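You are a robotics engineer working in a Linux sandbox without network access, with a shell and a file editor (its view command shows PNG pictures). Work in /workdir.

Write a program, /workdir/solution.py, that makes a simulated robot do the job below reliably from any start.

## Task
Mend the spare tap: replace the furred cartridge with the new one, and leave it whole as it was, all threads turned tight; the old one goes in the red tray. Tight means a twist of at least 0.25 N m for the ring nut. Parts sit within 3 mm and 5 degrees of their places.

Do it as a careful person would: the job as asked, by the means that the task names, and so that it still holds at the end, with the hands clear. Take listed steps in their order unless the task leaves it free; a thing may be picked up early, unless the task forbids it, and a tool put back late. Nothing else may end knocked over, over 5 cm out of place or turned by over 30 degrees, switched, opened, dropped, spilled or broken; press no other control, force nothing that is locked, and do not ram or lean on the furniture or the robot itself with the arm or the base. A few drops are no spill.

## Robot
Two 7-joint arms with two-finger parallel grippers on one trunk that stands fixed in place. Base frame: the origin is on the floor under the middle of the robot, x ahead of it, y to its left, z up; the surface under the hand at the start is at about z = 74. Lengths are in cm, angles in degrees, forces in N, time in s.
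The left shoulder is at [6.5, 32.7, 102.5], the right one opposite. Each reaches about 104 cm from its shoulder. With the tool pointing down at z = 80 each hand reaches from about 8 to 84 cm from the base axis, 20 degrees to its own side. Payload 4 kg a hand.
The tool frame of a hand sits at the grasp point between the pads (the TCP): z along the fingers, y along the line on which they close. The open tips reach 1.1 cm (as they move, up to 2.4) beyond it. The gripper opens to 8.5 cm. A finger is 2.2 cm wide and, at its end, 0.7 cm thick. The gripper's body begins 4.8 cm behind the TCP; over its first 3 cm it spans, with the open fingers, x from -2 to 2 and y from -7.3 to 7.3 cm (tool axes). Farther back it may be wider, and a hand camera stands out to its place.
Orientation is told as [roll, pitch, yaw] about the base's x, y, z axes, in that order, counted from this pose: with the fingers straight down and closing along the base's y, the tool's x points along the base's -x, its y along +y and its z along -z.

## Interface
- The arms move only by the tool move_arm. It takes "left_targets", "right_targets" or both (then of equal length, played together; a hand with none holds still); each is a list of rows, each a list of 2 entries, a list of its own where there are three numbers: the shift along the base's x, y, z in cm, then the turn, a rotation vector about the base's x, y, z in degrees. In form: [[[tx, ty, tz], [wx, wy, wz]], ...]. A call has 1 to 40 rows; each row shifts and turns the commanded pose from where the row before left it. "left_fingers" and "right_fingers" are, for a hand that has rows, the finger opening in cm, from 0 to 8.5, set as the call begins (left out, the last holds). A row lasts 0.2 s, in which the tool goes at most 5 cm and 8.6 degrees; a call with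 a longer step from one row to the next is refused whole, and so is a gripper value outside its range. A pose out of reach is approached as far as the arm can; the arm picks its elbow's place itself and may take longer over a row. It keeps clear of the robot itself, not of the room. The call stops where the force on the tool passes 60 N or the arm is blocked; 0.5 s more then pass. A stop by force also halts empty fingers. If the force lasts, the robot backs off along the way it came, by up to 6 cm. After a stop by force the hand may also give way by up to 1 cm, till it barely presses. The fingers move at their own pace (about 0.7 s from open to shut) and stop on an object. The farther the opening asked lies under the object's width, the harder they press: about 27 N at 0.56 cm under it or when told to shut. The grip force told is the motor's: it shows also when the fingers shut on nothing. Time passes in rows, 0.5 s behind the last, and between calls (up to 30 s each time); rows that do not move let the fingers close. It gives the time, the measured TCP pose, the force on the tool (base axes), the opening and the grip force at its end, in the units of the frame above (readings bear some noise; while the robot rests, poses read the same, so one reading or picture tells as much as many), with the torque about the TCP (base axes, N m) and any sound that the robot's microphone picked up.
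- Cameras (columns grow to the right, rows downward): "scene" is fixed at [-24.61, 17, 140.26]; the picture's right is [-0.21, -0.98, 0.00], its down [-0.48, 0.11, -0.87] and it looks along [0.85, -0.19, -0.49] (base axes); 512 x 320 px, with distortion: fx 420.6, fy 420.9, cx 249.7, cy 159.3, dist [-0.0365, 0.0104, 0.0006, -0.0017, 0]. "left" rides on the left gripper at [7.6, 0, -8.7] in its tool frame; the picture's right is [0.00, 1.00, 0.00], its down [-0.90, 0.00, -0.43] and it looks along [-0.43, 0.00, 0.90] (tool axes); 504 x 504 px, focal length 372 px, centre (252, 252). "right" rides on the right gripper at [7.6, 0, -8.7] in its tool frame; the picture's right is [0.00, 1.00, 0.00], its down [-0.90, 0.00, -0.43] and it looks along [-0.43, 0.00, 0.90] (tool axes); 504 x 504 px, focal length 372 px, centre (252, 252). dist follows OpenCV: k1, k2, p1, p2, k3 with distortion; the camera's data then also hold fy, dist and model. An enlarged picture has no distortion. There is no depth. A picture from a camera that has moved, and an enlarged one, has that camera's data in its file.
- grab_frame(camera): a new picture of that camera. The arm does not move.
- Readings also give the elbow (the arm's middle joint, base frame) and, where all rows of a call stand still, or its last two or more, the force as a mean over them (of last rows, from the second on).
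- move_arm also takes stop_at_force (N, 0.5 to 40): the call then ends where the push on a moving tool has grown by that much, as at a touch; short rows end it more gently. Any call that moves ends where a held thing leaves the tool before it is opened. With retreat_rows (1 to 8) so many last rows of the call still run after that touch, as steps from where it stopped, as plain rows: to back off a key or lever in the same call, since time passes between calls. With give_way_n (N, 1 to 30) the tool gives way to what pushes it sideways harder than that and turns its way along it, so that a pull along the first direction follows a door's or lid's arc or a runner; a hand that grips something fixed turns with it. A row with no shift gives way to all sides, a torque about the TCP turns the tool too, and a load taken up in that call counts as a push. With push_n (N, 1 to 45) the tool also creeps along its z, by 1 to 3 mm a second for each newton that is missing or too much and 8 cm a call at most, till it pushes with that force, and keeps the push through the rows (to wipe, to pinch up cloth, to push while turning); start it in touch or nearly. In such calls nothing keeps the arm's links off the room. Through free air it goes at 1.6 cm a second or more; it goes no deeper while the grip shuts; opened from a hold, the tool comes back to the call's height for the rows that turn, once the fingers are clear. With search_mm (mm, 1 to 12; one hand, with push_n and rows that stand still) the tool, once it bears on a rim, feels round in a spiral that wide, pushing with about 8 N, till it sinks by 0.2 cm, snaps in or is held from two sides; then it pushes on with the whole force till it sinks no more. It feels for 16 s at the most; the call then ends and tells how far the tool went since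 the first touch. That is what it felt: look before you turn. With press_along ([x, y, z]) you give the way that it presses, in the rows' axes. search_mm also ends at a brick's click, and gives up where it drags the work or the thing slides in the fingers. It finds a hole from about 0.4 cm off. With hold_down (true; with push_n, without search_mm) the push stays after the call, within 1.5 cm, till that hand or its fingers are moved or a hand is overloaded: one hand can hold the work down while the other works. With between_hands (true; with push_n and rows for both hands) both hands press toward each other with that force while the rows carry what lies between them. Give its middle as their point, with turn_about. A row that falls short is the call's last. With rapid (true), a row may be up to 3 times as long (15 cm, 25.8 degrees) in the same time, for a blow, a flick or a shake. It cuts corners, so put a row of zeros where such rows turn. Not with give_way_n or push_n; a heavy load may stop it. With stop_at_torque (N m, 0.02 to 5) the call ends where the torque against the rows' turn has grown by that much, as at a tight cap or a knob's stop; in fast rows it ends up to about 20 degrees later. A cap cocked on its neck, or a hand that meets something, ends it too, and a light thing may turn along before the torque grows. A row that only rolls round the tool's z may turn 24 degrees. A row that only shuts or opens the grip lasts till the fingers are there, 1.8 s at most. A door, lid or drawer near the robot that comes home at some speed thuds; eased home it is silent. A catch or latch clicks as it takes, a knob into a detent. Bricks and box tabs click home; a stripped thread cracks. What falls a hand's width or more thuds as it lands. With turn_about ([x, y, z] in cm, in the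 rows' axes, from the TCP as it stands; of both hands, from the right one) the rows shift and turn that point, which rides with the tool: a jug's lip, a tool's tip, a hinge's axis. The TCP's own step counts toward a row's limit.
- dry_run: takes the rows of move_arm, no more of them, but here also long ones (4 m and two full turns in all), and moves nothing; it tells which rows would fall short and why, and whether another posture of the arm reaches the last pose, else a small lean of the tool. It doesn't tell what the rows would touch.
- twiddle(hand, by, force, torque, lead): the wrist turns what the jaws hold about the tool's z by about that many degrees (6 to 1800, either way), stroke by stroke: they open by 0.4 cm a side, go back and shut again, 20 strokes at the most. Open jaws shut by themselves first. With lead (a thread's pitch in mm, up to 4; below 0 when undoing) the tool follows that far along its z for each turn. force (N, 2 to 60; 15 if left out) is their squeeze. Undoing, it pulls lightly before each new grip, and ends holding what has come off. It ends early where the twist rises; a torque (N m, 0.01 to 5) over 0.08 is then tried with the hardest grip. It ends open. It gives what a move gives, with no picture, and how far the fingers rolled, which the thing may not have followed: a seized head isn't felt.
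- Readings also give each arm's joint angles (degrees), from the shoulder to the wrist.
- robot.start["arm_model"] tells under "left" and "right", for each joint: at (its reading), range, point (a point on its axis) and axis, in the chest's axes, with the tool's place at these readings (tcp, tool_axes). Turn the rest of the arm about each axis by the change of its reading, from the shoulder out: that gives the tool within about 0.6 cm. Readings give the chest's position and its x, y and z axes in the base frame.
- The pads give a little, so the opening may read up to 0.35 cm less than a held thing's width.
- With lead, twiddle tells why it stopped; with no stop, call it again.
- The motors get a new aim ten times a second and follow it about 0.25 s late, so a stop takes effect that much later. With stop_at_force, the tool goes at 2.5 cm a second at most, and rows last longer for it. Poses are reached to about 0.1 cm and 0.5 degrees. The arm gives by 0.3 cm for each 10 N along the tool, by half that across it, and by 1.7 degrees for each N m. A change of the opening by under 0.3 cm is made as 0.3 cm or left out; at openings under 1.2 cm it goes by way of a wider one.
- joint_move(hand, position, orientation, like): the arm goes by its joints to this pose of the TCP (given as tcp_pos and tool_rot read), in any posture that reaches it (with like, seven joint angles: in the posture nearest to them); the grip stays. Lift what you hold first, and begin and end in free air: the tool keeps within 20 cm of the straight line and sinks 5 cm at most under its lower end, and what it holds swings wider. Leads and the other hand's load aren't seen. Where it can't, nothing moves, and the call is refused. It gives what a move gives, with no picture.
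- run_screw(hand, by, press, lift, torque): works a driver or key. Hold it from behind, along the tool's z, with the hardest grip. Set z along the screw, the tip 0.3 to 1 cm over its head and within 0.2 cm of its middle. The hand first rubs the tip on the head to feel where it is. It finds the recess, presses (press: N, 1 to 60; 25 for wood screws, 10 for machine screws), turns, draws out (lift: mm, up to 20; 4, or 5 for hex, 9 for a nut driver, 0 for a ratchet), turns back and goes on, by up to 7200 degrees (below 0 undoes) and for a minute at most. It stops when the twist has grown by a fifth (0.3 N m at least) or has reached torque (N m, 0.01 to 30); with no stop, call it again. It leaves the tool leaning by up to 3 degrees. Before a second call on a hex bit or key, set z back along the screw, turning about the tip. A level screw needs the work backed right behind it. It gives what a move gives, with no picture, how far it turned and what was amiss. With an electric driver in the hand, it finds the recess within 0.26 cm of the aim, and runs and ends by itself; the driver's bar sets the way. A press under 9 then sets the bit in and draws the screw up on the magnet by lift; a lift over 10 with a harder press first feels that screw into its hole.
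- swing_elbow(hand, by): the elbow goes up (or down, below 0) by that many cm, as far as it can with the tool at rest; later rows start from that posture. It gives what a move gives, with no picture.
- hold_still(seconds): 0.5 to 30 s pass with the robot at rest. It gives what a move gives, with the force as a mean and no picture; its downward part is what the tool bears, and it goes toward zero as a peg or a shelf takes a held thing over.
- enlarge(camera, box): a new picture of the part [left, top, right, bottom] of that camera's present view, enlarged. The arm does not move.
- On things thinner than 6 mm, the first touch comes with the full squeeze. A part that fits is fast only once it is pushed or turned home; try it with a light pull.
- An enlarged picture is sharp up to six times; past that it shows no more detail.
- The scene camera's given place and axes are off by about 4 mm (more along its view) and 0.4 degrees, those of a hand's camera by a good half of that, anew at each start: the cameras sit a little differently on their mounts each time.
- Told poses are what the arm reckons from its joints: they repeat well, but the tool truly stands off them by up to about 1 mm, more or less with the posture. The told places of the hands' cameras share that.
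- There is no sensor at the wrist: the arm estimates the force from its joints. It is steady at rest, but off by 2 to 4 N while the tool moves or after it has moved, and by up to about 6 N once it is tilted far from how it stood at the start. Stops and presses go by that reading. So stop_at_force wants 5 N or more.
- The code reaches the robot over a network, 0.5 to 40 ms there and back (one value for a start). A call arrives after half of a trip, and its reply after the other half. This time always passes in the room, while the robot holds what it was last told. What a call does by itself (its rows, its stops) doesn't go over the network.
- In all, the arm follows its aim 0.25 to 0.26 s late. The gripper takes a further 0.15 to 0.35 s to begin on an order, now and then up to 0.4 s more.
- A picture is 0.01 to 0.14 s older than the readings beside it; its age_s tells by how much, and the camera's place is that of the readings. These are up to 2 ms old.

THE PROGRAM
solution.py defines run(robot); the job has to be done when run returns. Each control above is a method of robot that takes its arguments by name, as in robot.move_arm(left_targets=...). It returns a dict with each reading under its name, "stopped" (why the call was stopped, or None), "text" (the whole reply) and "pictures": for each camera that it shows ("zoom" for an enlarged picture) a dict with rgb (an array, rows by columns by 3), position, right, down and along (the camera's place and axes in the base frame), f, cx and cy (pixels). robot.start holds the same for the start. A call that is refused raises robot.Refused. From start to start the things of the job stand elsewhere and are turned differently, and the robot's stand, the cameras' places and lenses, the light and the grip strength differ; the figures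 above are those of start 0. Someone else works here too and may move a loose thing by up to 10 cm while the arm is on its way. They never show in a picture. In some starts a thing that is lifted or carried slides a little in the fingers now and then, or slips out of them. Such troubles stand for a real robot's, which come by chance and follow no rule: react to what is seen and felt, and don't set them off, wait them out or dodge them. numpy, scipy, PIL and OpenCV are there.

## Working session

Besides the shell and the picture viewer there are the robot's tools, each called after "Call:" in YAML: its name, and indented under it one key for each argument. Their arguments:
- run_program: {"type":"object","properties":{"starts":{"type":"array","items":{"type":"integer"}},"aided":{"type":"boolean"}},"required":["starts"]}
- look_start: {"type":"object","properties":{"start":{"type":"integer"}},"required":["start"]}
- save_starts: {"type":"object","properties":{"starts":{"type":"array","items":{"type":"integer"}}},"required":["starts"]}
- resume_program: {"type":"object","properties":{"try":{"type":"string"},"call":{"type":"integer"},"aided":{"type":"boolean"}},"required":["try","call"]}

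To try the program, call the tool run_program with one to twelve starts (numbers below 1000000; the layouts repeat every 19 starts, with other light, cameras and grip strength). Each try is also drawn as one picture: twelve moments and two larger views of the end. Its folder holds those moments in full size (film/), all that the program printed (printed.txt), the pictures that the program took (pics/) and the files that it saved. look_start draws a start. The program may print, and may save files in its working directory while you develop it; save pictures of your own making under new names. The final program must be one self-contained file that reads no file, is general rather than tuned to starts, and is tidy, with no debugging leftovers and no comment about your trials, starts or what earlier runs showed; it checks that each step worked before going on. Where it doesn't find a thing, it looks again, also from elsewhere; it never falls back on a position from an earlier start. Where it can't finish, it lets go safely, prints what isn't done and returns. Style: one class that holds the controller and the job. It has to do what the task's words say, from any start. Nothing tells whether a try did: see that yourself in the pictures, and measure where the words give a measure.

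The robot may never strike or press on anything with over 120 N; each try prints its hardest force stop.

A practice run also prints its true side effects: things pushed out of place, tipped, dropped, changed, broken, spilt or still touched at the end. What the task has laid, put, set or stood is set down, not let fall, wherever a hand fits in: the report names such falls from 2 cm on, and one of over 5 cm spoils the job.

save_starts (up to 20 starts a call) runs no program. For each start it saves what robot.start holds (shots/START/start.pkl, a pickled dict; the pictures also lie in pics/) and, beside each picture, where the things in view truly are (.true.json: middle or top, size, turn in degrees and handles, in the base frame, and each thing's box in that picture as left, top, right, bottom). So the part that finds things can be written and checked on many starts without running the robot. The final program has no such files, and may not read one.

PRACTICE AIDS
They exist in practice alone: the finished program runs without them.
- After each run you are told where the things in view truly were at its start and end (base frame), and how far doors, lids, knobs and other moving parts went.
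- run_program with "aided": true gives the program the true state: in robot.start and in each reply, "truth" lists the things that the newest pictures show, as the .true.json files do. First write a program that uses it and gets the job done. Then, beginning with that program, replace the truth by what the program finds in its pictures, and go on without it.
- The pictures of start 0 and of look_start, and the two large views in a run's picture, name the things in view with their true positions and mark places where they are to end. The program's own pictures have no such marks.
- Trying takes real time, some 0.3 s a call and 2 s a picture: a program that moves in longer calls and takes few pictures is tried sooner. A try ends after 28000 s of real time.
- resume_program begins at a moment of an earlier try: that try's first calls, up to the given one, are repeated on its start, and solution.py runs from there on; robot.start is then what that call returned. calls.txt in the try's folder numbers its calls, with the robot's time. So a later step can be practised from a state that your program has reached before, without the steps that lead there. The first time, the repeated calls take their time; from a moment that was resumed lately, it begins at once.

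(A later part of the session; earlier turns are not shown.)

```bash
cd /workdir && cat src/c_job.py
```

```text
# ---------------------------------------------------------------- the hand

DOWN = frame(turn=180 * Y)
UPPER_ARM, FOREARM, WRIST_LENGTH = 42.1, 31.5, 31.0
WRIST_RANGE = 105
PITCH = 0.15
TRAY_FLOOR = 0.4
FIRM_TWIST = 0.33
TRIES = 12
STILL = [[0, 0, 0], [0, 0, 0]]
# width: between the pads; opening: to pass round it; tips: the fingers' ends over its underside;
# middle: where it is held when it has tumbled; entry: how far over its seat it first meets the tap
PARTS = {"lever": Record(width=4.2, opening=6.4, tips=0.25, middle=0.8, entry=1.8),
         "ring nut": Record(width=5.05, opening=7.0, tips=0.4, middle=1.6, entry=2.8),
         "old cartridge": Record(width=3.5, opening=5.8, tips=2.7, middle=2.3, entry=2.2),
         "new cartridge": Record(width=3.5, opening=5.8, tips=2.7, middle=2.3, entry=2.2)}


def tool_pose(position, yaw, lean=0):
    """The tool pointing down, then leant so that its fingers point toward the camera's side."""
    return frame(position, yaw * Z) @ frame(turn=lean * Y) @ DOWN


def tool_yaw(tools):
    turn = tools @ DOWN
    return np.degrees(np.arctan2(turn[..., 1, 0] - turn[..., 0, 1], turn[..., 0, 0] + turn[..., 1, 1]))


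def tool_lean(tools):
    return 180 - tilt(tools)


def tool_swing(tool):
    """The rotation vector that is left of a tool's turn once its yaw is taken out."""
    return turn_between(tool_pose((0, 0, 0), tool_yaw(tool)), tool)


def camera_pose(picture):
    pose = frame(picture["position"])
    pose[:3, :3] = Rotation.from_matrix(np.array([picture[axis] for axis in ("right", "down", "along")]).T).as_matrix()
    return pose


def grasps(name, tumbled):
    """Tool poses in a part's frame that hold it across its diameter, clear of the lever's handle."""
    part, lever = PARTS[name], name == "lever"
    if tumbled:
        ways = product((82, 90, 98, 262, 270, 278), range(90, 271, 10)) if lever else product([0], range(0, 360, 5))
        return np.array([tool_pose(part.middle * Z, yaw, lean) @ frame(-1.8 * Z) for yaw, lean in ways])
    leans = np.arange(-32, 33, 8)
    heights = part.tips + 0.9 * np.cos(np.radians(leans)) + 1.1 * np.abs(np.sin(np.radians(leans)))
    return np.array([tool_pose(height * Z, yaw, lean) @ frame(-1.4 * Z)
                     for yaw in ((0, 180) if lever else [0]) for lean, height in zip(leans, heights)])


def stances(name):
    """The ways to leave a part on the table, with a cost each: upright, tipping upright, or on its side."""
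    tipping = {"lever": 25 * X, "ring nut": 25 * Y}.get(name, 15 * Y)
    sides = {"lever": LEVER_ON_SIDE, "ring nut": [resting("ring nut", turn * Y) for turn in (-90, 90)]}.get(name, [])
    return [(UPRIGHT, 0)] + [(resting(name, side * tipping), 6) for side in (-1, 1)] + [(pose, 20) for pose in sides]


def hand_points(gap):
    """Points on the parts of the hand that can touch something, in the tool's frame."""
    body = [(x, y, -4.8) for x in (-2, 2) for y in np.linspace(-7.3, 7.3, 7)]
    camera = [(x, y, -8.0) for x in (6, 10) for y in (-4.5, -1.5, 1.5, 4.5)]
    return np.vstack([*finger_pieces(gap)[:4], body, camera, *[ring(4.8, -back, 8) for back in (10, 17, 24, 31)]])


def clearances(heights, poses, points):
    """For each pose: how far the points that it carries stay from all on the plan that reaches up to them."""
    levels = TABLE + np.arange(0.0, 17.0, 0.5)
    maps = np.array([cv2.distanceTransform((heights <= level).astype(np.uint8), cv2.DIST_L2, 3) / 4 for level in levels])
    found = []
    for some in np.array_split(poses, len(poses) // 2000 + 1):
        placed = points @ np.swapaxes(some[:, :3, :3], 1, 2) + some[:, None, :3, 3]
        level = np.clip((placed[..., 2] - TABLE - 0.4) // 0.5, 0, len(levels) - 1).astype(int)
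        column, row = np.moveaxis(np.clip(project(PLAN, placed).round(), 0, np.array(PLAN.size[::-1]) - 1).astype(int), -1, 0)
        found.append(np.where(placed[..., 2] > TABLE + 0.1, np.minimum(maps[level, row, column], 20), -5).min(1))
    return np.concatenate(found)


def require(condition, trouble):
    """Ends the present attempt at a step unless the condition holds."""
    if not condition:
        raise InterruptedError(trouble)


class TapMender:
    """Drives one arm through the job; the other is kept out of the way."""

    def __init__(self, robot):
        self.robot = robot
        self.reading = robot.start
        self.hand = "right"
        self.aims = {hand: self.tool(hand) for hand in SIDE}
        self.told_mounts = {hand: inverse(self.tool(hand)) @ camera_pose(robot.start["pictures"][hand]) for hand in SIDE}
        self.mounts = dict(self.told_mounts)
        self.ground = np.zeros(PLAN.size, bool)
        self.sightings = []
        self.tap = None
        self.places = {}
        self.held = None
        self.grip = None
        self.missed_grasps = []
        self.tight = False
        self.snapped = False

    # ------------------------------------------------------------ moving

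    def call(self, control, **arguments):
        self.reading = {**self.reading, **getattr(self.robot, control)(**arguments)}
        if self.reading["stopped"] or "out of reach" in self.reading["text"] or "push_n" in arguments:
            self.aims[self.hand] = self.tool()
            return False
        return True

    def told(self, quantity):
        return self.reading[f"{self.hand}_{quantity}"]

    def tool(self, hand=None):
        """The measured pose of a hand's tool."""
        hand = hand or self.hand
        pose = frame(self.reading[f"{hand}_tcp_pos"])
        pose[:3, :3] = Rotation.from_euler("xyz", self.reading[f"{hand}_tool_rot"], degrees=True).as_matrix()
        return pose @ DOWN

    @property
    def aim(self):
        return self.aims[self.hand]

    def shoulder(self, hand=None):
        return np.array([6.5, 32.7 * SIDE[hand or self.hand], 102.5])

    def twist(self, tools):
        """How far these tool poses are turned from the middle of the wrist's range."""
        out = tools[..., :3, 3] - self.shoulder()
        return wrapped(tool_yaw(tools) - np.degrees(np.arctan2(out[..., 1], out[..., 0])) - 180)

    def roll_to(self, goal):
        """The change of yaw that leads to the goal within the wrist's range."""
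        sweep = bearing(goal[:3, 3] - self.shoulder()) - bearing(self.aim[:3, 3] - self.shoulder())
        return wrapped(sweep) + self.twist(goal) - self.twist(self.aim)

    def move(self, goal, step=3.0, roll=None, roll_step=8.0, fingers=None, **guard):
        """Moves the tool straight to a pose. Returns whether it got there without a stop."""
        start, roll = self.aim, self.roll_to(goal) if roll is None else roll
        way, swing = goal[:3, 3] - start[:3, 3], tool_swing(goal) - tool_swing(start)
        count = int(max(1, np.ceil(np.linalg.norm(way) / step), np.ceil((abs(roll) + np.linalg.norm(swing)) / roll_step)))
        path = [frame(start[:3, 3] + part * way, tool_swing(start) + part * swing)
                @ tool_pose((0, 0, 0), tool_yaw(start) + part * roll) for part in np.linspace(0, 1, count + 1)]
        rows = [[(b - a)[:3, 3].tolist(), turn_between(a, b).tolist()] for a, b in zip(path, path[1:])]
        if fingers is not None:
            guard[f"{self.hand}_fingers"] = fingers
        for first in range(0, count, 40):
            arrived = self.call("move_arm", **{f"{self.hand}_targets": rows[first:first + 40]}, **guard)
            if arrived:
                self.aims[self.hand] = path[min(first + 40, count)]
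            self.check_hold()
            if not arrived:
                return False
        return True

    def rise(self, height, **options):
        return self.move(shifted(self.aim, height * Z), roll=0, **options)

    def set_fingers(self, opening):
        self.call("move_arm", **{f"{self.hand}_targets": [STILL] * 3, f"{self.hand}_fingers": opening})

    def cruise(self):
        """The height at which the tool and what it holds pass over all that stands on the table."""
        lever_on = self.tap is None or self.on_tap("lever")
        return TABLE + (20.5 if lever_on else 19.0)

    def travel(self, goal, fingers=None):
        """Goes up, across and down to a pose in free air. Returns whether it got there."""
        here, there, way = self.aim[2, 3], goal[2, 3], apart(self.aim[:3, 3], goal[:3, 3])
        far = way > 1.5 or np.linalg.norm(turn_between(self.aim, goal)) > 12
        height = max(there, self.cruise() if far else here, min(here, TABLE + 30) if way > 12 else 0)
        if min(height, self.cruise()) > here + 0.5:
            self.rise(min(height, self.cruise()) - here)
        if far and self.aim[2, 3] < self.cruise() - 3:
            return False
        over = shifted(goal, (height - there) * Z)
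        if far and max(tool_lean(self.aim), tool_lean(goal)) > 35:
            for pose in (self.aim, over):
                self.move(tool_pose(pose[:3, 3], tool_yaw(pose)))
        if not self.move(over, fingers=fingers) and self.reading["stopped"]:
            return False
        return np.allclose(self.aim, goal, atol=0.01) or self.move(goal, step=2.0)

    def settle_on(self, goal):
        """Trims the aim until the measured pose is the goal."""
        for _ in range(2):
            error = (goal - self.tool())[:3, 3]
            if np.linalg.norm(error) < 0.04:
                break
            self.move(frame(self.aim[:3, 3] + error, turn_between(self.tool(), goal)) @ shifted(self.aim, -self.aim[:3, 3]))

    def clear_arm(self):
        """Takes the present arm up and to its own side."""
        rest = tool_pose((28, 32 * SIDE[self.hand], TABLE + 38), 90 * SIDE[self.hand])
        self.rise(max(0.0, self.cruise() - self.aim[2, 3]))
        self.move(tool_pose(self.aim[:3, 3] + (rest - self.aim)[:3, 3] * (0.3, 0.0, 0.7), tool_yaw(self.aim)))
        self.move(rest)

    # ------------------------------------------------------------ choosing poses

    def strain(self, tools):
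        """How awkward these tool poses, and the heights over them, are for the arm with its elbow up."""
        wrist = tools[..., :3, 3] - WRIST_LENGTH * tools[..., :3, 2] - self.shoulder()
        wrist[..., 2] += np.maximum(self.cruise() - tools[..., 2, 3], 0)
        reach, level = np.linalg.norm(wrist, axis=-1), np.hypot(wrist[..., 0], wrist[..., 1])
        slope = np.arctan2(wrist[..., 2], level) - np.arccos(
            np.clip((FOREARM ** 2 + reach ** 2 - UPPER_ARM ** 2) / (2 * FOREARM * reach), -1, 1))
        outward = (tools[..., :2, 2] * wrist[..., :2]).sum(-1) / level
        bend = np.degrees(np.arccos(np.clip(outward * np.cos(slope) + tools[..., 2, 2] * np.sin(slope), -1, 1)))
        lean, twist = tool_lean(tools), np.abs(self.twist(tools))
        return (5 * np.maximum(reach - (UPPER_ARM + FOREARM - 2.1), 0) + np.maximum(28 - reach, 0) + np.maximum(bend - 108, 0)
                + lean / 12 + 2 * np.maximum(lean - 67, 0) + (lean > 35) * np.maximum(55 - twist, 0) / 12
                + np.maximum(twist - 90, 0) ** 2 / 600)

    def height_maps(self, without):
        """The heights on the plan of the known things, and those to allow for all else that is not bare table."""
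        known, prints = np.zeros(PLAN.size), np.zeros(PLAN.size, bool)
        for name, pose in self.things():
            for piece in convex_pieces(SHAPES[name]):
                points = carried(pose, piece)
                area = covered(PLAN, [points])
                prints |= area
                if name != without:
                    known = np.maximum(known, area * points[:, 2].max())
        unknown = TABLE + np.maximum(np.linalg.norm((GRID - self.tap[:3, 3])[..., :2], axis=-1) - 18, 5)
        return known, ~(self.ground | grown(prints, 4)) * unknown

    def burden(self, name, tools, on_tap):
        """The cost of these tool poses with the open hand round a part: strain, turning and crowding."""
        cost = self.strain(tools) + np.abs(wrapped(tool_yaw(tools) - tool_yaw(self.aim))) / 400
        easy = cost < 20
        cost[~easy] += 50
        if easy.any() and not on_tap:
            points = hand_points(PARTS[name].opening)
            known, unknown = (clearances(heights, tools[easy], points) for heights in self.height_maps(name))
            cost[easy] += 10 * np.maximum(1.0 - known, 0) + 0.3 * np.maximum(2.5 - known, 0) + 2 * np.maximum(1.5 - unknown, 0)
        return cost

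    def choose_grasp(self, name, goals):
        """The tool pose that takes a part best from where it is to one of the goals."""
        holds = grasps(name, tilt(self.places[name]) > 50)
        spins = np.array([self.places[name] @ frame(turn=yaw * Z) for yaw in ([0] if name == "lever" else range(0, 360, 10))])
        tools = spins[:, None] @ holds
        cost = self.burden(name, tools, self.on_tap(name))
        cost += (self.burden(name, goals.poses[:, None] @ holds, goals.on_tap) + goals.costs[:, None]).min(0)
        for missed in self.missed_grasps:
            if apart(missed[:3, 3], self.places[name][:3, 3]) < 5:
                cost += 3 * np.exp(-2 * ((tools - missed)[..., :3, :3] ** 2).sum((-1, -2)))
        spin, hold = np.unravel_index(cost.argmin(), cost.shape)
        self.places[name] = spins[spin]
        return tools[spin, hold]

    def choose_goal(self, goals):
        """The goal that is best reached with the held part."""
        tools = goals.poses @ inverse(self.grip)
        best = np.argmin(self.burden(self.held, tools, goals.on_tap) + goals.costs)
        require(self.strain(tools[best]) < 16, "the grasp does not suit the goal")
        return goals.poses[best]

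    def viewpoint(self, point, height, yaws=range(0, 360, 15)):
        """An easy tool pose at this height whose axis passes through the point."""
        tools = np.array([tool_pose(point, yaw, lean) @ frame((point[2] - height) / np.cos(np.radians(lean)) * Z)
                          for yaw in tool_yaw(self.aim) + np.array(yaws) for lean in range(0, 33, 8)])
        return tools[np.argmin(self.burden(None, tools, True))]

    def parking_goals(self, name):
        """Free places on the table near the tap, well away from its edge."""
        spots = np.array([frame(self.tap[:3, 3] * (1, 1, 0) + radius * heading(angle), yaw * Z)
                          for radius in np.arange(9, 26, 1.5) for angle in range(0, 360, 10) for yaw in range(0, 360, 30)])
        plain_costs = (0.12 * np.linalg.norm((spots[:, :3, 3] - self.tap[:3, 3])[:, :2], axis=1)
                       + 0.5 * np.maximum(np.linalg.norm((spots[:, :3, 3] - self.shoulder())[:, :2], axis=1) - 63, 0))
        footprint = np.vstack([ring(PARTS[name].width / 2, 1.5, 12)] + [[(x, 0, 3.0) for x in (4, 6, 8)]] * (name == "lever"))
        maps, poses, costs = self.height_maps(name), [], []
        for stance, extra in stances(name):
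            points = carried(stance, footprint) * (1, 1, 0) + (TABLE + 0.5) * Z
            known, unknown = (clearances(heights, spots, points) for heights in maps)
            cost = extra + plain_costs + 0.4 * np.maximum(4.0 - known, 0) ** 2 + 0.13 * np.maximum(8.0 - unknown, 0) ** 2
< truncated lines 288-439 >
...ruise()), *wider, *self.survey_poses()]
        for _ in range(20):
            if not searches:
                break
            self.travel(searches.pop(0), fingers=None if self.held else 8.5)
            if self.recognise(name):
                offset = carried(inverse(self.tool()), self.middle(name))
                if np.hypot(*offset[:2]) < 3.5 and self.aim[2, 3] < self.cruise() + 1:
                    return
                searches.insert(0, self.viewpoint(self.middle(name), self.cruise()))
        raise RuntimeError(f"the {name} was not found")

    def measure_grip(self):
        """Finds how the held part sits between the fingers."""
        view, tool, name = self.look(), self.tool(), self.held
        view.clear = 1 - covered(view, [carried(tool, PALM)]).astype(np.float32)
        pose = tool @ self.grip
        across, along = np.cross(tool[:3, 1], pose[:3, 2]), pose[:3, 2]
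        turns = [along] * (name == "lever")
        pose, support = fit_edges(view, [(name, pose)], [0.7 * across, 0.9 * along], [14 * t for t in turns])
        if support < 0.5:
            swung, swung_support = fit_edges(view, [(name, pose)], [0.5 * across, 0.5 * along],
                                             [14 * tool[:3, 1]] + [6 * t for t in turns], rounds=5)
            pose = swung if swung_support > support + 0.06 else pose
        pose, support = fit_edges(view, [(name, pose)], [0.12 * across, 0.12 * along, 0.12 * tool[:3, 1]], [2 * t for t in turns])
        self.note("grip", name, pose, support)
        if support > 0.35:
            self.grip = inverse(tool) @ pose

    # ------------------------------------------------------------ handling

    def grips(self, name):
        return abs(self.told("finger_gap") - PARTS[name].width) < 0.45

    def check_hold(self):
        """Ends the attempt if the held part is gone; it will be looked for under the hand."""
        name = self.held
        if name and ("left the tool" in (self.reading["stopped"] or "") or not self.grips(name)):
            self.let_go()
            pose = self.places[name]
            self.places[name] = frame((*pose[:2, 3], TABLE + SEAT[name] * self.on_tap(name)), bearing(pose[:, 0]) * Z)
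            raise InterruptedError("it slipped out of the fingers")

    def close_on(self, name):
        self.set_fingers(0)
        if not self.grips(name):
            self.set_fingers(PARTS[name].opening)
            raise InterruptedError("the fingers did not close on it")
        self.held, self.grip = name, inverse(self.tool()) @ self.places.pop(name)
        self.grip[1, 3] = 0

    def let_go(self):
        name, self.held = self.held, None
        self.places[name] = self.tool() @ self.grip
        self.set_fingers(PARTS[name].opening)

    def take(self, name, goals):
        """Takes a part and lifts it free, checking on the way down that it is still there."""
        on_tap, grasp = self.on_tap(name), self.choose_grasp(name, goals)
        self.missed_grasps.append(grasp)
        hover = max(carried(self.places[name], outline(name))[:, 2].max() + 2.2 - grasp[2, 3], 1.5)
        require(self.travel(shifted(grasp, hover * Z), fingers=PARTS[name].opening), "the way to it is blocked")
        for _ in range(1 if on_tap else 2):
            before = self.places[name]
            if not on_tap:
                require(self.recognise(name, anywhere=False), "it is no longer where it was seen")
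            shift, turn = self.middle(name) - carried(before, 1.5 * Z), turn_between(before, self.places[name])
            require(np.linalg.norm(shift) < 1.3, "it has moved")
            grasp = frame(self.middle(name), (name == "lever") * turn[2] * Z) @ frame(-carried(before, 1.5 * Z)) @ grasp
            self.places[name] = frame(self.middle(name), (name == "lever") * turn[2] * Z) @ frame(-carried(before, 1.5 * Z)) @ before
            require(self.move(grasp, step=0.5, stop_at_force=9), "the fingers met something")
        if on_tap:
            self.settle_on(grasp)
        self.close_on(name)
        self.missed_grasps.clear()
        if on_tap and name == "ring nut":
            self.unscrew()
        self.rise(1.5, step=0.1 if on_tap else 0.3)

    def hold_over(self, goal, height):
        """Brings the held part over a goal and lines it up with it."""
        require(self.travel(shifted(goal, height * Z) @ inverse(self.grip)), "the way to its goal is blocked")
        self.measure_grip()
        target = shifted(goal, height * Z) @ inverse(self.grip)
        require(self.move(target), "the way to its goal is blocked")
        self.settle_on(target)

    def height_over(self, goal):
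        return (self.tool() @ self.grip)[2, 3] - goal[2, 3]

    def lower(self, goal, slack):
        """Lowers the held part until it bears on something, slowly from this height over the goal on."""
        gap = self.height_over(goal)
        if gap <= slack + 0.1 or self.rise(slack - gap, step=0.5, stop_at_force=8):
            self.rise(-min(gap, slack) - 0.4, step=0.08, stop_at_force=6)

    def set_down(self, goal):
        """Stands the held part at the goal and draws the hand back."""
        self.hold_over(goal, 3.0)
        self.lower(goal, 0.5)
        self.note("setdown", self.height_over(goal))
        if self.height_over(goal) > 0.6:
            self.ground &= ~grown(silhouette(PLAN, [(self.held, goal)]), 4)
            raise InterruptedError("it met something on the way down")
        name = self.held
        self.let_go()
        self.places[name] = goal
        self.move(self.aim @ frame(-3 * Z), step=1.0)

    def pass_over(self, goal):
        """Carries the held part to a place high over the goal, from where the camera sees it."""
        tool = goal @ inverse(self.grip)
        require(self.travel(shifted(tool, (self.cruise() - tool[2, 3]) * Z)), "the way to its goal is blocked")

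    def park(self):
        """Stands the held part on a place of the table that is seen to be free."""
        for _ in range(3):
            goal = self.choose_goal(self.parking_goals(self.held))
            self.pass_over(goal)
            self.look()
            if share(self.ground, grown(silhouette(PLAN, [(self.held, goal)]), 4)) > 0.93:
                break
        self.set_down(goal)

    def lay_in_tray(self):
        """Stands the held cartridge in the middle of the tray."""
        for _ in range(4):
            tray, goal = self.places["tray"], self.choose_goal(self.tray_goals(self.held))
            self.pass_over(goal)
            if not self.recognise("tray"):
                self.locate("tray")
            elif apart(self.places["tray"][:3, 3], tray[:3, 3]) < 2:
                return self.set_down(self.choose_goal(self.tray_goals(self.held)))
        raise InterruptedError("the tray does not stay in its place")

    def insert(self, rest):
        """Lowers the held part onto the tap until it rests this far over its seat, feeling for the way in if need be."""
        name = self.held
        goal, entry = self.choose_goal(self.tap_goals(name)), PARTS[name].entry
        resting_pose = shifted(goal, rest * Z)
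        for attempt in range(4):
            self.hold_over(goal, entry + (3.2 if name == "ring nut" else 0.9))
            self.lower(resting_pose, entry + 0.3 - rest)
            self.note("insert", name, self.height_over(resting_pose))
            if attempt and self.height_over(resting_pose) > 0.4:
                self.call("move_arm", **{f"{self.hand}_targets": [STILL] * 3}, push_n=9, search_mm=5, press_along=[0, 0, -1])
                self.check_hold()
                self.note("search", name, self.height_over(resting_pose))
            if self.height_over(resting_pose) < 0.4:
                return
        raise InterruptedError("it does not go onto the tap")

    # ------------------------------------------------------------ the thread

    def stroke(self, angle, **options):
        """Turns the tool about the tap's axis, following the thread. Returns how far it turned."""
        start, axis = self.twist(self.aim), self.tap[:3, 3]
        climb = PITCH * angle / 360 if self.held else 0.0
        self.move(frame(axis + climb * Z, angle * Z) @ frame(-axis) @ self.aim, roll=angle, **options)
        self.note("stroke", angle, self.twist(self.aim) - start)
        return abs(self.twist(self.aim) - start)

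    def room_to_turn(self, way):
        """How far the wrist can still turn anticlockwise (way 1) or clockwise (way -1), with that sign."""
        return way * WRIST_RANGE - self.twist(self.aim)

    def regrip_nut(self, way):
        """Turns the open hand back and takes the nut for a stroke this way."""
        nut = frame((*self.tap[:2, 3], max(self.places["ring nut"][2, 3], TABLE + SEAT["ring nut"])))
        point = carried(nut, (PARTS["ring nut"].tips + 2.3) * Z)
        self.move(tool_pose(point, tool_yaw(self.aim)))
        self.stroke(self.room_to_turn(-way), roll_step=20)
        if self.told("elbow")[2] < self.shoulder()[2] + 24:
            self.call("swing_elbow", hand=self.hand, by=8)
        self.settle_on(tool_pose(point, tool_yaw(self.aim)))
        self.places["ring nut"] = nut
        self.close_on("ring nut")

    def comes_off(self):
        """Tries the held nut with a light pull."""
        start = self.tool()[2, 3]
        self.rise(0.4, step=0.1)
        free = self.tool()[2, 3] - start > 0.15
        self.note("pull", self.tool()[2, 3] - start)
        if not free:
            self.rise(-0.4)
        return free

    def unscrew(self):
        """Turns the held nut until it lifts off."""
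        self.tight = False
        for _ in range(12):
            if self.comes_off():
                return
            self.let_go()
            self.regrip_nut(1)
            self.stroke(self.room_to_turn(1), roll_step=15)
        raise RuntimeError("the ring nut does not come off")

    def resistance(self):
        """Turns the held nut on slowly and lets it go. Returns the twist that it bore, measured at rest."""
        self.stroke(-12, roll_step=1.5)
        loaded = self.told("moment")[2]
        self.let_go()
        self.note("prove", loaded - self.told("moment")[2])
        return loaded - self.told("moment")[2]

    def screw_tight(self):
        """Runs the nut down its thread until it has resisted firmly in two grips running."""
        turned, firm = 0, 0
        for _ in range(18):
            self.regrip_nut(-1)
            if not firm:
                turned += self.stroke(self.room_to_turn(-1) + 12, roll_step=6, stop_at_torque=0.4)
            firm = firm + 1 if self.resistance() > FIRM_TWIST else 0
            if firm == 2:
                require(turned > 600, "it jammed before the end of its thread")
                return
        raise InterruptedError("it did not come tight")

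    # ------------------------------------------------------------ the job

    def fit_cartridge(self):
        self.insert(rest=0.0)
        self.let_go()

    def fit_nut(self):
        self.insert(rest=0.45)
        self.let_go()
        self.screw_tight()
        self.tight = True

    def fit_lever(self):
        self.snapped = False
        self.insert(rest=0.2)
        self.rise(-1.8, step=0.1, stop_at_force=26)
        self.snapped = "snap" in self.reading["text"]
        self.let_go()

    def set_aside(self, name):
        return not self.on_tap(name)

    def in_tray(self, name):
        if not self.recognise("tray"):
            self.locate("tray")
        middle = carried(inverse(self.places["tray"]) @ self.places[name], 2.5 * Z)
        return abs(middle[0]) < 3.8 and abs(middle[1]) < 3.0 and middle[2] < 3.5

    def seated(self, name):
        seat = inverse(self.tap @ frame(SEAT[name] * Z)) @ self.places[name]
        fast = {"ring nut": self.tight, "lever": self.snapped and abs(bearing(seat[:, 0])) < 3.5}.get(name, True)
        return fast and apart(seat[:3, 3], (0, 0)) < 0.3 and abs(seat[2, 3]) < 0.5 and tilt(seat) < 5

    def bring(self, name, goals, put, arrived):
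        """Takes a part and puts it somewhere, as often as it takes until it is seen to have arrived."""
        for _ in range(TRIES):
            try:
                if self.held:
                    self.park()
                self.locate(name)
                if tilt(self.places[name]) > 10:
                    self.take(name, self.parking_goals(name))
                    self.park()
                    continue
                self.take(name, goals(name))
                put()
                self.locate(name)
                require(arrived(name), "it does not sit where it should")
                return
            except (InterruptedError, self.robot.Refused) as trouble:
                print(f"The {name}: {trouble}; trying again.")
        if self.held or not arrived(name):
            raise RuntimeError(f"the {name} could not be brought to its place")

    def confirm_tray(self):
        """Makes sure that the old cartridge still lies in the tray."""
        self.locate("old cartridge")
        if not self.in_tray("old cartridge"):
            self.bring("old cartridge", self.tray_goals, self.lay_in_tray, self.in_tray)

    def withdraw(self):
        """Lowers what is held until it bears on something, lets go and takes the arm away."""
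        with suppress(InterruptedError, self.robot.Refused):
            if self.held:
                self.lower(UPRIGHT, 0.5)
                self.let_go()
        with suppress(InterruptedError, self.robot.Refused):
            self.clear_arm()

    def mend(self):
        """Does the job's steps in their order, and tells which are left if one cannot be done."""
        steps = [("find the things", self.survey),
                 ("measure the tap", self.measure_tap),
                 ("take the lever off", self.bring, "lever", self.parking_goals, self.park, self.set_aside),
                 ("take the ring nut off", self.bring, "ring nut", self.parking_goals, self.park, self.set_aside),
                 ("put the old cartridge in the tray", self.bring, "old cartridge", self.tray_goals, self.lay_in_tray, self.in_tray),
                 ("put the new cartridge in", self.bring, "new cartridge", self.tap_goals, self.fit_cartridge, self.seated),
                 ("screw the ring nut tight", self.bring, "ring nut", self.tap_goals, self.fit_nut, self.seated),
                 ("push the lever on", self.bring, "lever", self.tap_goals, self.fit_lever, self.seated),
                 ("check the tray", self.confirm_tray)]
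        try:
            while steps:
                _, action, *arguments = steps[0]
                action(*arguments)
                steps.pop(0)
            print("The tap is mended.")
        except (RuntimeError, InterruptedError, self.robot.Refused) as problem:
            print(f"Stopped: {problem}. Not done: {', '.join(step[0] for step in steps)}.")
        self.withdraw()


def run(robot):
    TapMender(robot).mend()
```

```bash
cd /workdir && cat dev/build.sh dev/wrap.py dev/vt.py; ls runs
```

```text
#!/bin/bash
cd /workdir; cat src/a_head.py src/b_find.py src/c_job.py > solution.py
python3 - "$@" <<'P'
import sys
w=open('dev/wrap.py').read()
open('solution.py','a').write(w.replace('#EXTRA',open(sys.argv[1]).read() if len(sys.argv)>1 else ''))
P
python3 -c "import solution" ; rm -rf __pycache__


# ===== development wrapper (logging only) =====
import pickle, contextlib, traceback, sys, time
np.set_printoptions(suppress=True)
TN={'lever':'tap lever','ring nut':'ring nut','old cartridge':'old cartridge','new cartridge':'new cartridge','tray':'red tray'}
MID={'lever':(3.5,0,2.05),'ring nut':(0,0,1.65),'old cartridge':(0,0,3.4),'new cartridge':(0,0,3.4),'tray':(0,0,0.4)}
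class Dev(TapMender):
    def __init__(s,robot):
        s.tr={}; s.n=0; s.nl=0; s.E=[]; s.G=0; s.seen(robot.start); super().__init__(robot)
    def seen(s,r):
        for t in r.get('truth',[]):
            if t['name']=='red tray' and 'top' not in t: continue
            n=t['name']
            if 'cartridge' in n and n!='new cartridge': n='old cartridge'
            s.tr[n]=t
    def call(s,control,**k):
        ok=super().call(control,**k); r=s.reading; s.seen(r); s.n+=1; h=s.hand
        who=[f.name for f in traceback.extract_stack()[:-1] if f.name not in('call','move','run','mend','<module>','bring','<genexpr>','look')][-2:]
        ex=[l[:150] for l in r['text'].split('\n') if not l.startswith(('t:','left_','right_','chest')) and 'joints allow' not in l and l.strip()]
        s.E.append(r[h+'_elbow']); s.G=max(s.G,r[h+'_gripper_force'])
        if control!='grab_frame':
            print(f"{s.n:3d} {r['t']:6.1f} {'/'.join(who):24s} {h[0]}",r[h+'_tcp_pos'],r[h+'_tool_rot'],'F',r[h+'_wrist_force'],'Mz',r[h+'_moment'][2],'g',r[h+'_finger_gap'],'J',[round(x) for x in r[h+'_joint angles'][4:]],'E',[round(x) for x in r[h+'_elbow']], ('>> '+' | '.join(ex)) if ex else '')
        return ok
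    def make_view(s,p,hand):
        v=super().make_view(p,hand); s.nl+=1
        who=[f.name for f in traceback.extract_stack()[:-1] if f.name not in('look','run','mend','<module>','bring','recognise')][-1]
        cv2.imwrite(f'v{s.nl:02d}.png',np.asarray(p['rgb'])[...,::-1])
        pickle.dump(dict(pic={k:x for k,x in p.items() if k!='rgb'},hand=hand,r={k:x for k,x in s.reading.items() if k not in('pictures','arm_model')},truth=dict(s.tr),places=dict(s.places),tap=s.tap,held=s.held,grip=s.grip,mount=s.mounts[hand],who=who,ground=np.packbits(s.ground)),open(f'v{s.nl:02d}.pkl','wb'))
        print(f'    v{s.nl:02d} {who}')
        return v
    def err(s,name,pose):
        t=s.tr.get(TN[name]); c=carried(pose,MID[name]); o=f'v{s.nl} at {np.round(pose[:3,3],1)} tilt {tilt(pose):.0f}'
        if t is None: return o
        return o+f" err {np.round(c-np.array(t.get('centre',t.get('top'))),2)}"+(f" eyaw {wrapped(bearing(pose[:,0])+90-t['yaw']):.1f}" if name=='lever' else '')+(f" ttilt {t['tilt']}" if t.get('tilt') else '')
    def note(s,kind,*a):
        if kind=='grip': print('  #',kind,a[0],s.err(a[0],a[1]),np.round(a[2:],2), 'in tool %s'%np.round(carried(inverse(s.tool()),a[1][:3,3]),2))
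        elif kind=='find':
            t=s.tr.get(TN[a[0]],{})
            print('  #',kind,a[0],*([None,f'v{s.nl}',t.get('centre'),t.get('tilt')] if not a[1] else [s.err(a[0],a[1].pose),'c %.2f s %.2f v %.2f'%(a[1].colour,a[1].support,a[1].sight)]))
        else: print('  #',kind,*[np.round(x,2) if isinstance(x,float) else x for x in a],*(['nut',s.tr['ring nut']['centre'][2],s.tr['ring nut']['yaw']] if kind=='stroke' and 'ring nut' in s.tr else []))
    def solve_sightings(s):
        super().solve_sightings(); m=inverse(s.told_mounts[s.hand])@s.mounts[s.hand]
        res=[np.round(carried(c@m,p)-carried(s.tap,11*Z),2).tolist() for c,p,_ in s.sightings]
        if len(res)>2: print('  # tap',np.round(s.tap[:2,3],2),'yaws',[round(y,1) for *_,y in s.sightings],'mount',np.round(m[:3,3],2),'res',res,'true',s.tr.get('ring nut',{}).get('centre'))
Job=Dev
#EXTRA
def run(robot):
    with open('log.txt','w') as f, contextlib.redirect_stdout(f):
        d=Job(robot); t=time.process_time(); msg=''
        try: d.mend()
        except Exception as e: traceback.print_exc(file=f); msg='CRASH '+repr(e)
    log=open('log.txt').read().split('\n')
    print(msg,' '.join(l.replace('; trying again','') for l in log if l.startswith(('The ','Stopped','DROP'))),d.hand,'looks',d.nl,'cpu %.0f'%(time.process_time()-t),'grip',d.G,'Ez',min(e[2] for e in d.E),'inserts',sum('# insert' in l for l in log),'twists',*[l.split()[2] for l in log if '# prove' in l])
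import sys,pickle,json,glob
exec(open('/workdir/src/a_head.py').read()+open('/workdir/src/b_find.py').read())
DOWN=frame(turn=180*Y)
def mkview(p):
    cam=np.eye(4); cam[:3,0]=p['right'];cam[:3,1]=p['down'];cam[:3,2]=p['along'];cam[:3,3]=p['position']
    u,_,vt=np.linalg.svd(cam[:3,:3]); cam[:3,:3]=u@vt
    rgb=np.asarray(p['rgb'])
    return Record(rgb=rgb,camera=cam,focal=p['f'],centre=np.array([p['cx'],p['cy']])-0.5,size=rgb.shape[:2],tensor=edge_tensor(rgb),clear=np.ones(rgb.shape[:2],np.float32),masks=colour_masks(rgb))
def load(f):
    d=pickle.load(open(f,'rb')); v=mkview(d[0]); v.r=d[1]; return v
def draw(v,things,others=(),k=2,box=None,S=None):
    pts,n=visible_edges(v,things,others); uv=project(v,pts)
    if box is None:
        c=(uv.max(0)+uv.min(0))/2; h=(uv.max(0)-uv.min(0)).max()/2*1.15+6
    else: c,h=np.array(box[:2]),box[2]
    S=S or 500; k=S/(2*h)
    M=np.array([[k,0,S/2-k*c[0]],[0,k,S/2-k*c[1]]])
    im=cv2.warpAffine(np.ascontiguousarray(v.rgb[...,::-1]),M,(S,S),flags=cv2.INTER_CUBIC)
    for q in uv@M[:,:2].T+M[:,2]: cv2.circle(im,tuple(np.round(q*8).astype(int).tolist()),6,(255,0,255),-1,cv2.LINE_AA,3)
    return im
def sheet(ims,cols=3,f='/workdir/tmp/a.png'):
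    ims=list(ims)
    while len(ims)%cols: ims.append(ims[0]*0)
    cv2.imwrite(f,np.vstack([np.hstack(ims[i:i+cols]) for i in range(0,len(ims),cols)]))

def toolof(r,h):
    T=np.eye(4); T[:3,:3]=Rotation.from_euler('xyz',r[h+'_tool_rot'],degrees=True).as_matrix(); T[:3,3]=r[h+'_tcp_pos']; return T@DOWN
def maskfingers(v,r,h):
    T=toolof(r,h); v.clear=(~grown(covered(v,[carried(T,p) for p in finger_pieces(r[h+'_finger_gap'])]),5)).astype(np.float32); return v
def starts():
    for i in range(19):
        s=pickle.load(open(f'/workdir/shots/{i}/start.pkl','rb')); T={}
        for c in ['scene','left','right']:
            for t in json.load(open(f'/workdir/shots/{i}/pics/000_{c}.true.json'))['things']:
                if t['name']=='red tray' and 'top' not in t: continue
                T[t['name']]=t
        for h in SIDE: yield i,h,maskfingers(mkview(s['pictures'][h]),s,h),T
np.set_printoptions(suppress=True,precision=2,linewidth=200)
TN={'lever':'tap lever','ring nut':'ring nut','old cartridge':'old cartridge','new cartridge':'new cartridge','tray':'red tray'}
MID={'lever':(3.5,0,2.05),'ring nut':(0,0,1.65),'old cartridge':(0,0,3.4),'new cartridge':(0,0,3.4),'tray':(0,0,0.4)}
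def lv(f,mount=None):
    d=pickle.load(open(f,'rb')); p=dict(d['pic']); p['rgb']=cv2.imread(f[:-3]+'png')[...,::-1].copy()
    v=mkview(p); v.told=v.camera.copy(); v.d=Record(**d); v.tool=toolof(d['r'],d['hand']); v.f=f; v.camera=(v.tool if np.linalg.norm(d['mount'][:3,3])>5 else v.told)@d['mount']
    if d['who']!='measure_grip': maskfingers(v,d['r'],d['hand'])
    return v
def meta(f): return Record(**pickle.load(open(f,'rb')))
002_start2
003_start2
004_start2
005_start2
006_start2
007_start2
008_start2
009_start2
010_start2
011_start2
012_start2
013_start2
014_start2
015_start14
015_start2
015_start3
015_start4
015_start5
015_start6
015_start7
015_start9
016_start10
017_start3
018_start2
019_start5
020_start5
021_start1
021_start11
021_start3
021_start9
022_start19
022_start23
022_start27
022_start31
023_start2
```

```bash
cd /workdir && sed -n 285,442p src/c_job.py
```

```text
            points = carried(stance, footprint) * (1, 1, 0) + (TABLE + 0.5) * Z
            known, unknown = (clearances(heights, spots, points) for heights in maps)
            cost = extra + plain_costs + 0.4 * np.maximum(4.0 - known, 0) ** 2 + 0.13 * np.maximum(8.0 - unknown, 0) ** 2
            best = np.argsort(cost)[:150]
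            poses.append(spots[best] @ stance)
            costs.append(cost[best])
        return Record(poses=np.vstack(poses), costs=np.concatenate(costs), on_tap=False)

    def tray_goals(self, name):
        poses = np.array([self.places["tray"] @ frame(TRAY_FLOOR * Z, yaw * Z) for yaw in range(0, 360, 15)])
        return Record(poses=poses, costs=np.zeros(len(poses)), on_tap=False)

    def tap_goals(self, name):
        yaws = [0] if name == "lever" else range(0, 360, 15)
        poses = np.array([self.tap @ frame(SEAT[name] * Z, yaw * Z) for yaw in yaws])
        return Record(poses=poses, costs=np.zeros(len(poses)), on_tap=True)

    # ------------------------------------------------------------ looking

    def things(self, without=()):
        """All that is known to be there, with its pose."""
        found = list(self.places.items()) + ([] if self.tap is None else assembled(self.tap, ["base", "body"]))
        if self.held:
            found.append((self.held, self.tool() @ self.grip))
        return [(name, pose) for name, pose in found if name not in without]

    def on_tap(self, name):
        if name not in self.places:
            return False
        middle = carried(self.places[name], 2 * Z)
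        return apart(middle, self.tap[:3, 3]) < 3 and middle[2] > TABLE + 7

    def make_view(self, picture, hand):
        """A picture with its camera, colour masks and edges. Notes where it shows bare table."""
        rgb = np.ascontiguousarray(picture["rgb"])
        centre = np.array([picture["cx"], picture["cy"]]) - 0.5
        if np.any(picture.get("dist")):
            lens = np.array([[picture["f"], 0, centre[0]], [0, picture["f"], centre[1]], [0, 0, 1]])
            rgb = cv2.undistort(rgb, lens, np.array(picture["dist"], float))
        view = Record(camera=self.tool(hand) @ self.mounts[hand], focal=picture["f"], centre=centre,
                      size=rgb.shape[:2], masks=colour_masks(rgb), tensor=edge_tensor(rgb))
        fingers = [carried(self.tool(hand), piece) for piece in finger_pieces(self.reading[f"{hand}_finger_gap"])]
        view.clear = (~grown(covered(view, fingers), 5)).astype(np.float32)
        seen = rectified(view, view.clear * ~grown(silhouette(view, self.things()), 7), TABLE) > 0.99
        seen &= (GRID + TABLE * Z - view.camera[:3, 3]) @ view.camera[:3, 2] > 1
        bare = cv2.medianBlur(view.masks["table"].astype(np.uint8), 7)
        self.ground[seen] = rectified(view, bare, TABLE)[seen] > 0.5
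        return view

    def look(self):
        self.call("grab_frame", camera=self.hand)
        return self.make_view(self.reading["pictures"][self.hand], self.hand)

    def survey_poses(self):
        """High viewpoints that together cover the table before the robot."""
        side = SIDE[self.hand]
        return [tool_pose((x, y * side, TABLE + 34), yaw * side)
                for x, y, yaw in ((42, -2, 45), (48, -8, 90), (56, 8, 180), (44, 18, 250), (36, 8, 180), (58, 18, 90))]

    def survey(self):
        """Finds the tap, the tray and the new cartridge, and picks the arm that reaches them best."""
        best = {}

        def take_in(views):
            for view in views:
                self.tap = find_tap(view) if self.tap is None else self.tap
            others = [] if self.tap is None else assembled(self.tap, WHOLE_TAP)
            for view, name in product(views, ("tray", "new cartridge")):
                for found in table_matches(view, name, others):
                    rating = found.score + found.sight
                    if min(found.support, found.colour, found.sight) > 0.4 and rating > best.get(name, 0):
                        best[name], self.places[name] = rating, found.pose
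            return self.tap is not None and len(best) == 2

        complete = take_in([self.make_view(self.robot.start["pictures"][hand], hand) for hand in SIDE])
        if not complete:
            self.hand = "left"
            self.clear_arm()
            self.hand = "right"
            for pose in self.survey_poses():
                self.travel(pose)
                if take_in([self.look()]):
                    break
            else:
                raise RuntimeError("the tap, the tray or the new cartridge was not found")
        points = [self.tap[:3, 3]] + [pose[:3, 3] for pose in self.places.values()]
        worker, idle = sorted(SIDE, key=lambda hand: max(apart(point, self.shoulder(hand)) for point in points))
        self.hand = idle
        self.clear_arm()
        self.hand = worker
        self.places.update(assembled(self.tap, ["old cartridge", "ring nut", "lever"]))

    def sight_tap(self):
        """Fits the whole tap in a new picture, to refine its place and the camera's mounting."""
        view, others = self.look(), self.things(without=WHOLE_TAP)
        tap, _ = fit_edges(view, assembled(self.tap, WHOLE_TAP), [X, Y], [4 * Z], others)
        tap, support = fit_edges(view, assembled(tap, WHOLE_TAP), [0.3 * X, 0.3 * Y, 1.1 * view.camera[:3, 2]],
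                                 [1.5 * Z], others, rounds=5)
        if support > 0.35:
            point = carried(inverse(view.camera), carried(tap, 11 * Z))
            self.sightings.append((self.tool() @ self.told_mounts[self.hand], point, bearing(tap[:, 0])))
            self.solve_sightings()

    def solve_sightings(self):
        """Least squares for the error in the camera's mounting (six figures) and the tap's axis (two)."""
        rows = [np.diag([4, 4, 2, 230, 230, 230, 0, 0])]
        values = [np.zeros(8)]
        for camera, point, _ in self.sightings:
            axes, ray = camera[:3, :3], camera[:3, :3] @ point / np.linalg.norm(point)
            weight = 50 * np.eye(3) - 38 * np.outer(ray, ray)
            rows.append(weight @ np.hstack([axes, axes @ np.cross(np.eye(3), point).T, -np.eye(3)[:, :2]]))
            values.append(weight @ ((TABLE + 11) * Z - carried(camera, point)))
        solution = np.linalg.lstsq(np.vstack(rows), np.concatenate(values), rcond=None)[0]
        self.mounts[self.hand] = self.told_mounts[self.hand] @ frame(solution[:3], np.degrees(solution[3:6]))
        self.tap = frame((*solution[6:], TABLE), bearing(sum(heading(yaw) for _, _, yaw in self.sightings)) * Z)
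        self.places.update(assembled(self.tap, ["old cartridge", "ring nut", "lever"]))

    def measure_tap(self):
        """Looks at the tap from three sides, which also shows how the camera sits on the hand."""
        middle = bearing(self.tap[:3, 3] - self.shoulder()) + 180
        for turn in (-110, 0, 110, 55, -55):
            self.travel(tool_pose(self.tap[:3, 3] + 21 * Z, middle + turn * SIDE[self.hand]), fingers=8.5)
            self.sight_tap()
            if len(self.sightings) == 3:
                return
        raise RuntimeError("the tap could not be measured")

    def recognise(self, name, anywhere=True):
        """Looks for a thing in a new picture, first where it is expected. Returns whether it was seen."""
        view, others = self.look(), self.things(without=(name, "tray", "base"))
        searches = [lambda: [match(view, name, self.places[name], others)]]
        if anywhere:
            searches.append(lambda: table_matches(view, name, others))
        if anywhere and name in PARTS:
            searches.insert(0 if self.on_tap(name) else 2, lambda: tap_matches(view, name, self.tap, others))
        matches = []
        for search in searches:
            matches += search()
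            if any(map(is_plain, matches)):
                break
        found = best_match(view, name, matches, others)
        self.note("find", name, found)
        if found:
            self.places[name] = found.pose
        return found is not None

    def middle(self, name):
        return carried(self.places[name], 1.5 * Z)

    def locate(self, name):
        """Looks for a thing where it last was, then all around, until it is seen from close above."""
        last = self.middle(name)
        wider = [self.viewpoint(point, height, range(turn - 20, turn + 21, 20))
                 for point, height in ((last, TABLE + 32), (self.tap[:3, 3] + 9 * Z, TABLE + 23)) for turn in (0, 120, 240)]
        searches = [self.viewpoint(last, self.cruise()), *wider, *self.survey_poses()]
        for _ in range(20):
            if not searches:
                break
```

Call:
run_program:
  starts: [19,20]
  aided: true

```text
start 19: the program ran to its end; ended at 485 s after 299 calls; force stops 0; side effects: none; picture: runs/024_start19/film.png
truly, at the start (base frame, cm): new cartridge middle [57.6, 15.6, 77.4], turned -46.0 degrees; ring nut middle [47.4, 3.6, 83.3], turned -45.0 degrees; tap lever middle [45.0, 1.1, 87.4], turned -45.0 degrees; red tray top [65.8, 7.8, 74.4], turned -45.0 degrees; blue caramel jar middle [62.3, -16.2, 76.2], turned -45.0 degrees; red jam jar middle [69.4, -9.1, 76.2], turned -45.0 degrees; brown carton left bottom flap middle [69.9, -28.4, 74.8], turned to 0.0 degrees (shut 90.0, open 0.0)
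truly, at the end (base frame, cm): ring nut middle [47.4, 3.6, 83.3], turned 83.0 degrees; tap lever middle [45.0, 1.1, 87.4], turned -45.0 degrees; furred cartridge middle [66.0, 7.8, 77.8], turned -50.0 degrees; red tray top [65.8, 7.8, 74.4], turned -45.0 degrees; striped tea towel middle [52.2, 67.7, 100.8], its own corners [[64.8, 56.5, 88.7], [42.3, 78.7, 87.4], [40.5, 78.6, 89.9], [62.0, 56.4, 88.7]], 6% lying open
truly, parts that move: brown carton left bottom flap turns from 90 (shut) to 0 (open) degrees: 0 at the start, 0 to 0 on the way, 0 at the end; brown carton left wall turns from 90 (shut) to 0 (open) degrees: 2 at the start, 2 to 2 on the way, 2 at the end; brown carton left top flap turns from 90 (shut) to 0 (open) degrees: 0 at the start, 0 to 0 on the way, 0 at the end; brown carton front bottom flap turns from 90 (shut) to 0 (open) degrees: 0 at the start, 0 to 0 on the way, 0 at the end; brown carton front top flap turns from 90 (shut) to 0 (open) degrees: 0 at the start, 0 to 0 on the way, 0 at the end; brown carton back bottom flap turns from 90 (shut) to 0 (open) degrees: 0 at the start, 0 to 0 on the way, 0 at the end; brown carton back wall turns from 90 (shut) to 0 (open) degrees: 178 at the start, 178 to 178 on the way, 178 at the end
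 The new cartridge: it slipped out of the fingers. The tap is mended. left looks 38 cpu 27 grip 41.4 Ez 118.81 inserts 3 twists 0.04 0.04 0.01 0.01 -0.07 0.16 0.34 0.46

start 20: the program ran to its end; ended at 458 s after 277 calls; force stops 0; side effects: none; picture: runs/024_start20/film.png
truly, at the start (base frame, cm): new cartridge middle [63.8, -9.2, 77.4], turned -176.0 degrees; ring nut middle [58.1, 0.1, 83.3], turned -45.0 degrees; tap lever middle [55.6, -2.4, 87.4], turned -45.0 degrees; red tray top [76.4, 4.3, 74.4], turned -45.0 degrees
truly, at the end (base frame, cm): ring nut middle [58.1, 0.1, 83.3], turned 119.0 degrees; tap lever middle [55.6, -2.4, 87.4], turned -45.0 degrees; furred cartridge middle [76.5, 4.4, 77.8], turned -102.0 degrees; red tray top [76.4, 4.3, 74.4], turned -45.0 degrees
truly, parts that move: brown carton left wall turns from 90 (shut) to 0 (open) degrees: 2 at the start, 2 to 2 on the way, 2 at the end; brown carton left bottom flap turns from 90 (shut) to 0 (open) degrees: 0 at the start, 0 to 0 on the way, 0 at the end; brown carton left top flap turns from 90 (shut) to 0 (open) degrees: 0 at the start, 0 to 0 on the way, 0 at the end; brown carton front bottom flap turns from 90 (shut) to 0 (open) degrees: 0 at the start, 0 to 0 on the way, 0 at the end; brown carton front top flap turns from 90 (shut) to 0 (open) degrees: 0 at the start, 0 to 0 on the way, 0 at the end
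 The tap is mended. left looks 35 cpu 21 grip 35.3 Ez 118.01 inserts 3 twists 0.0 0.03 -0.02 0.01 -0.06 0.83 0.57
```

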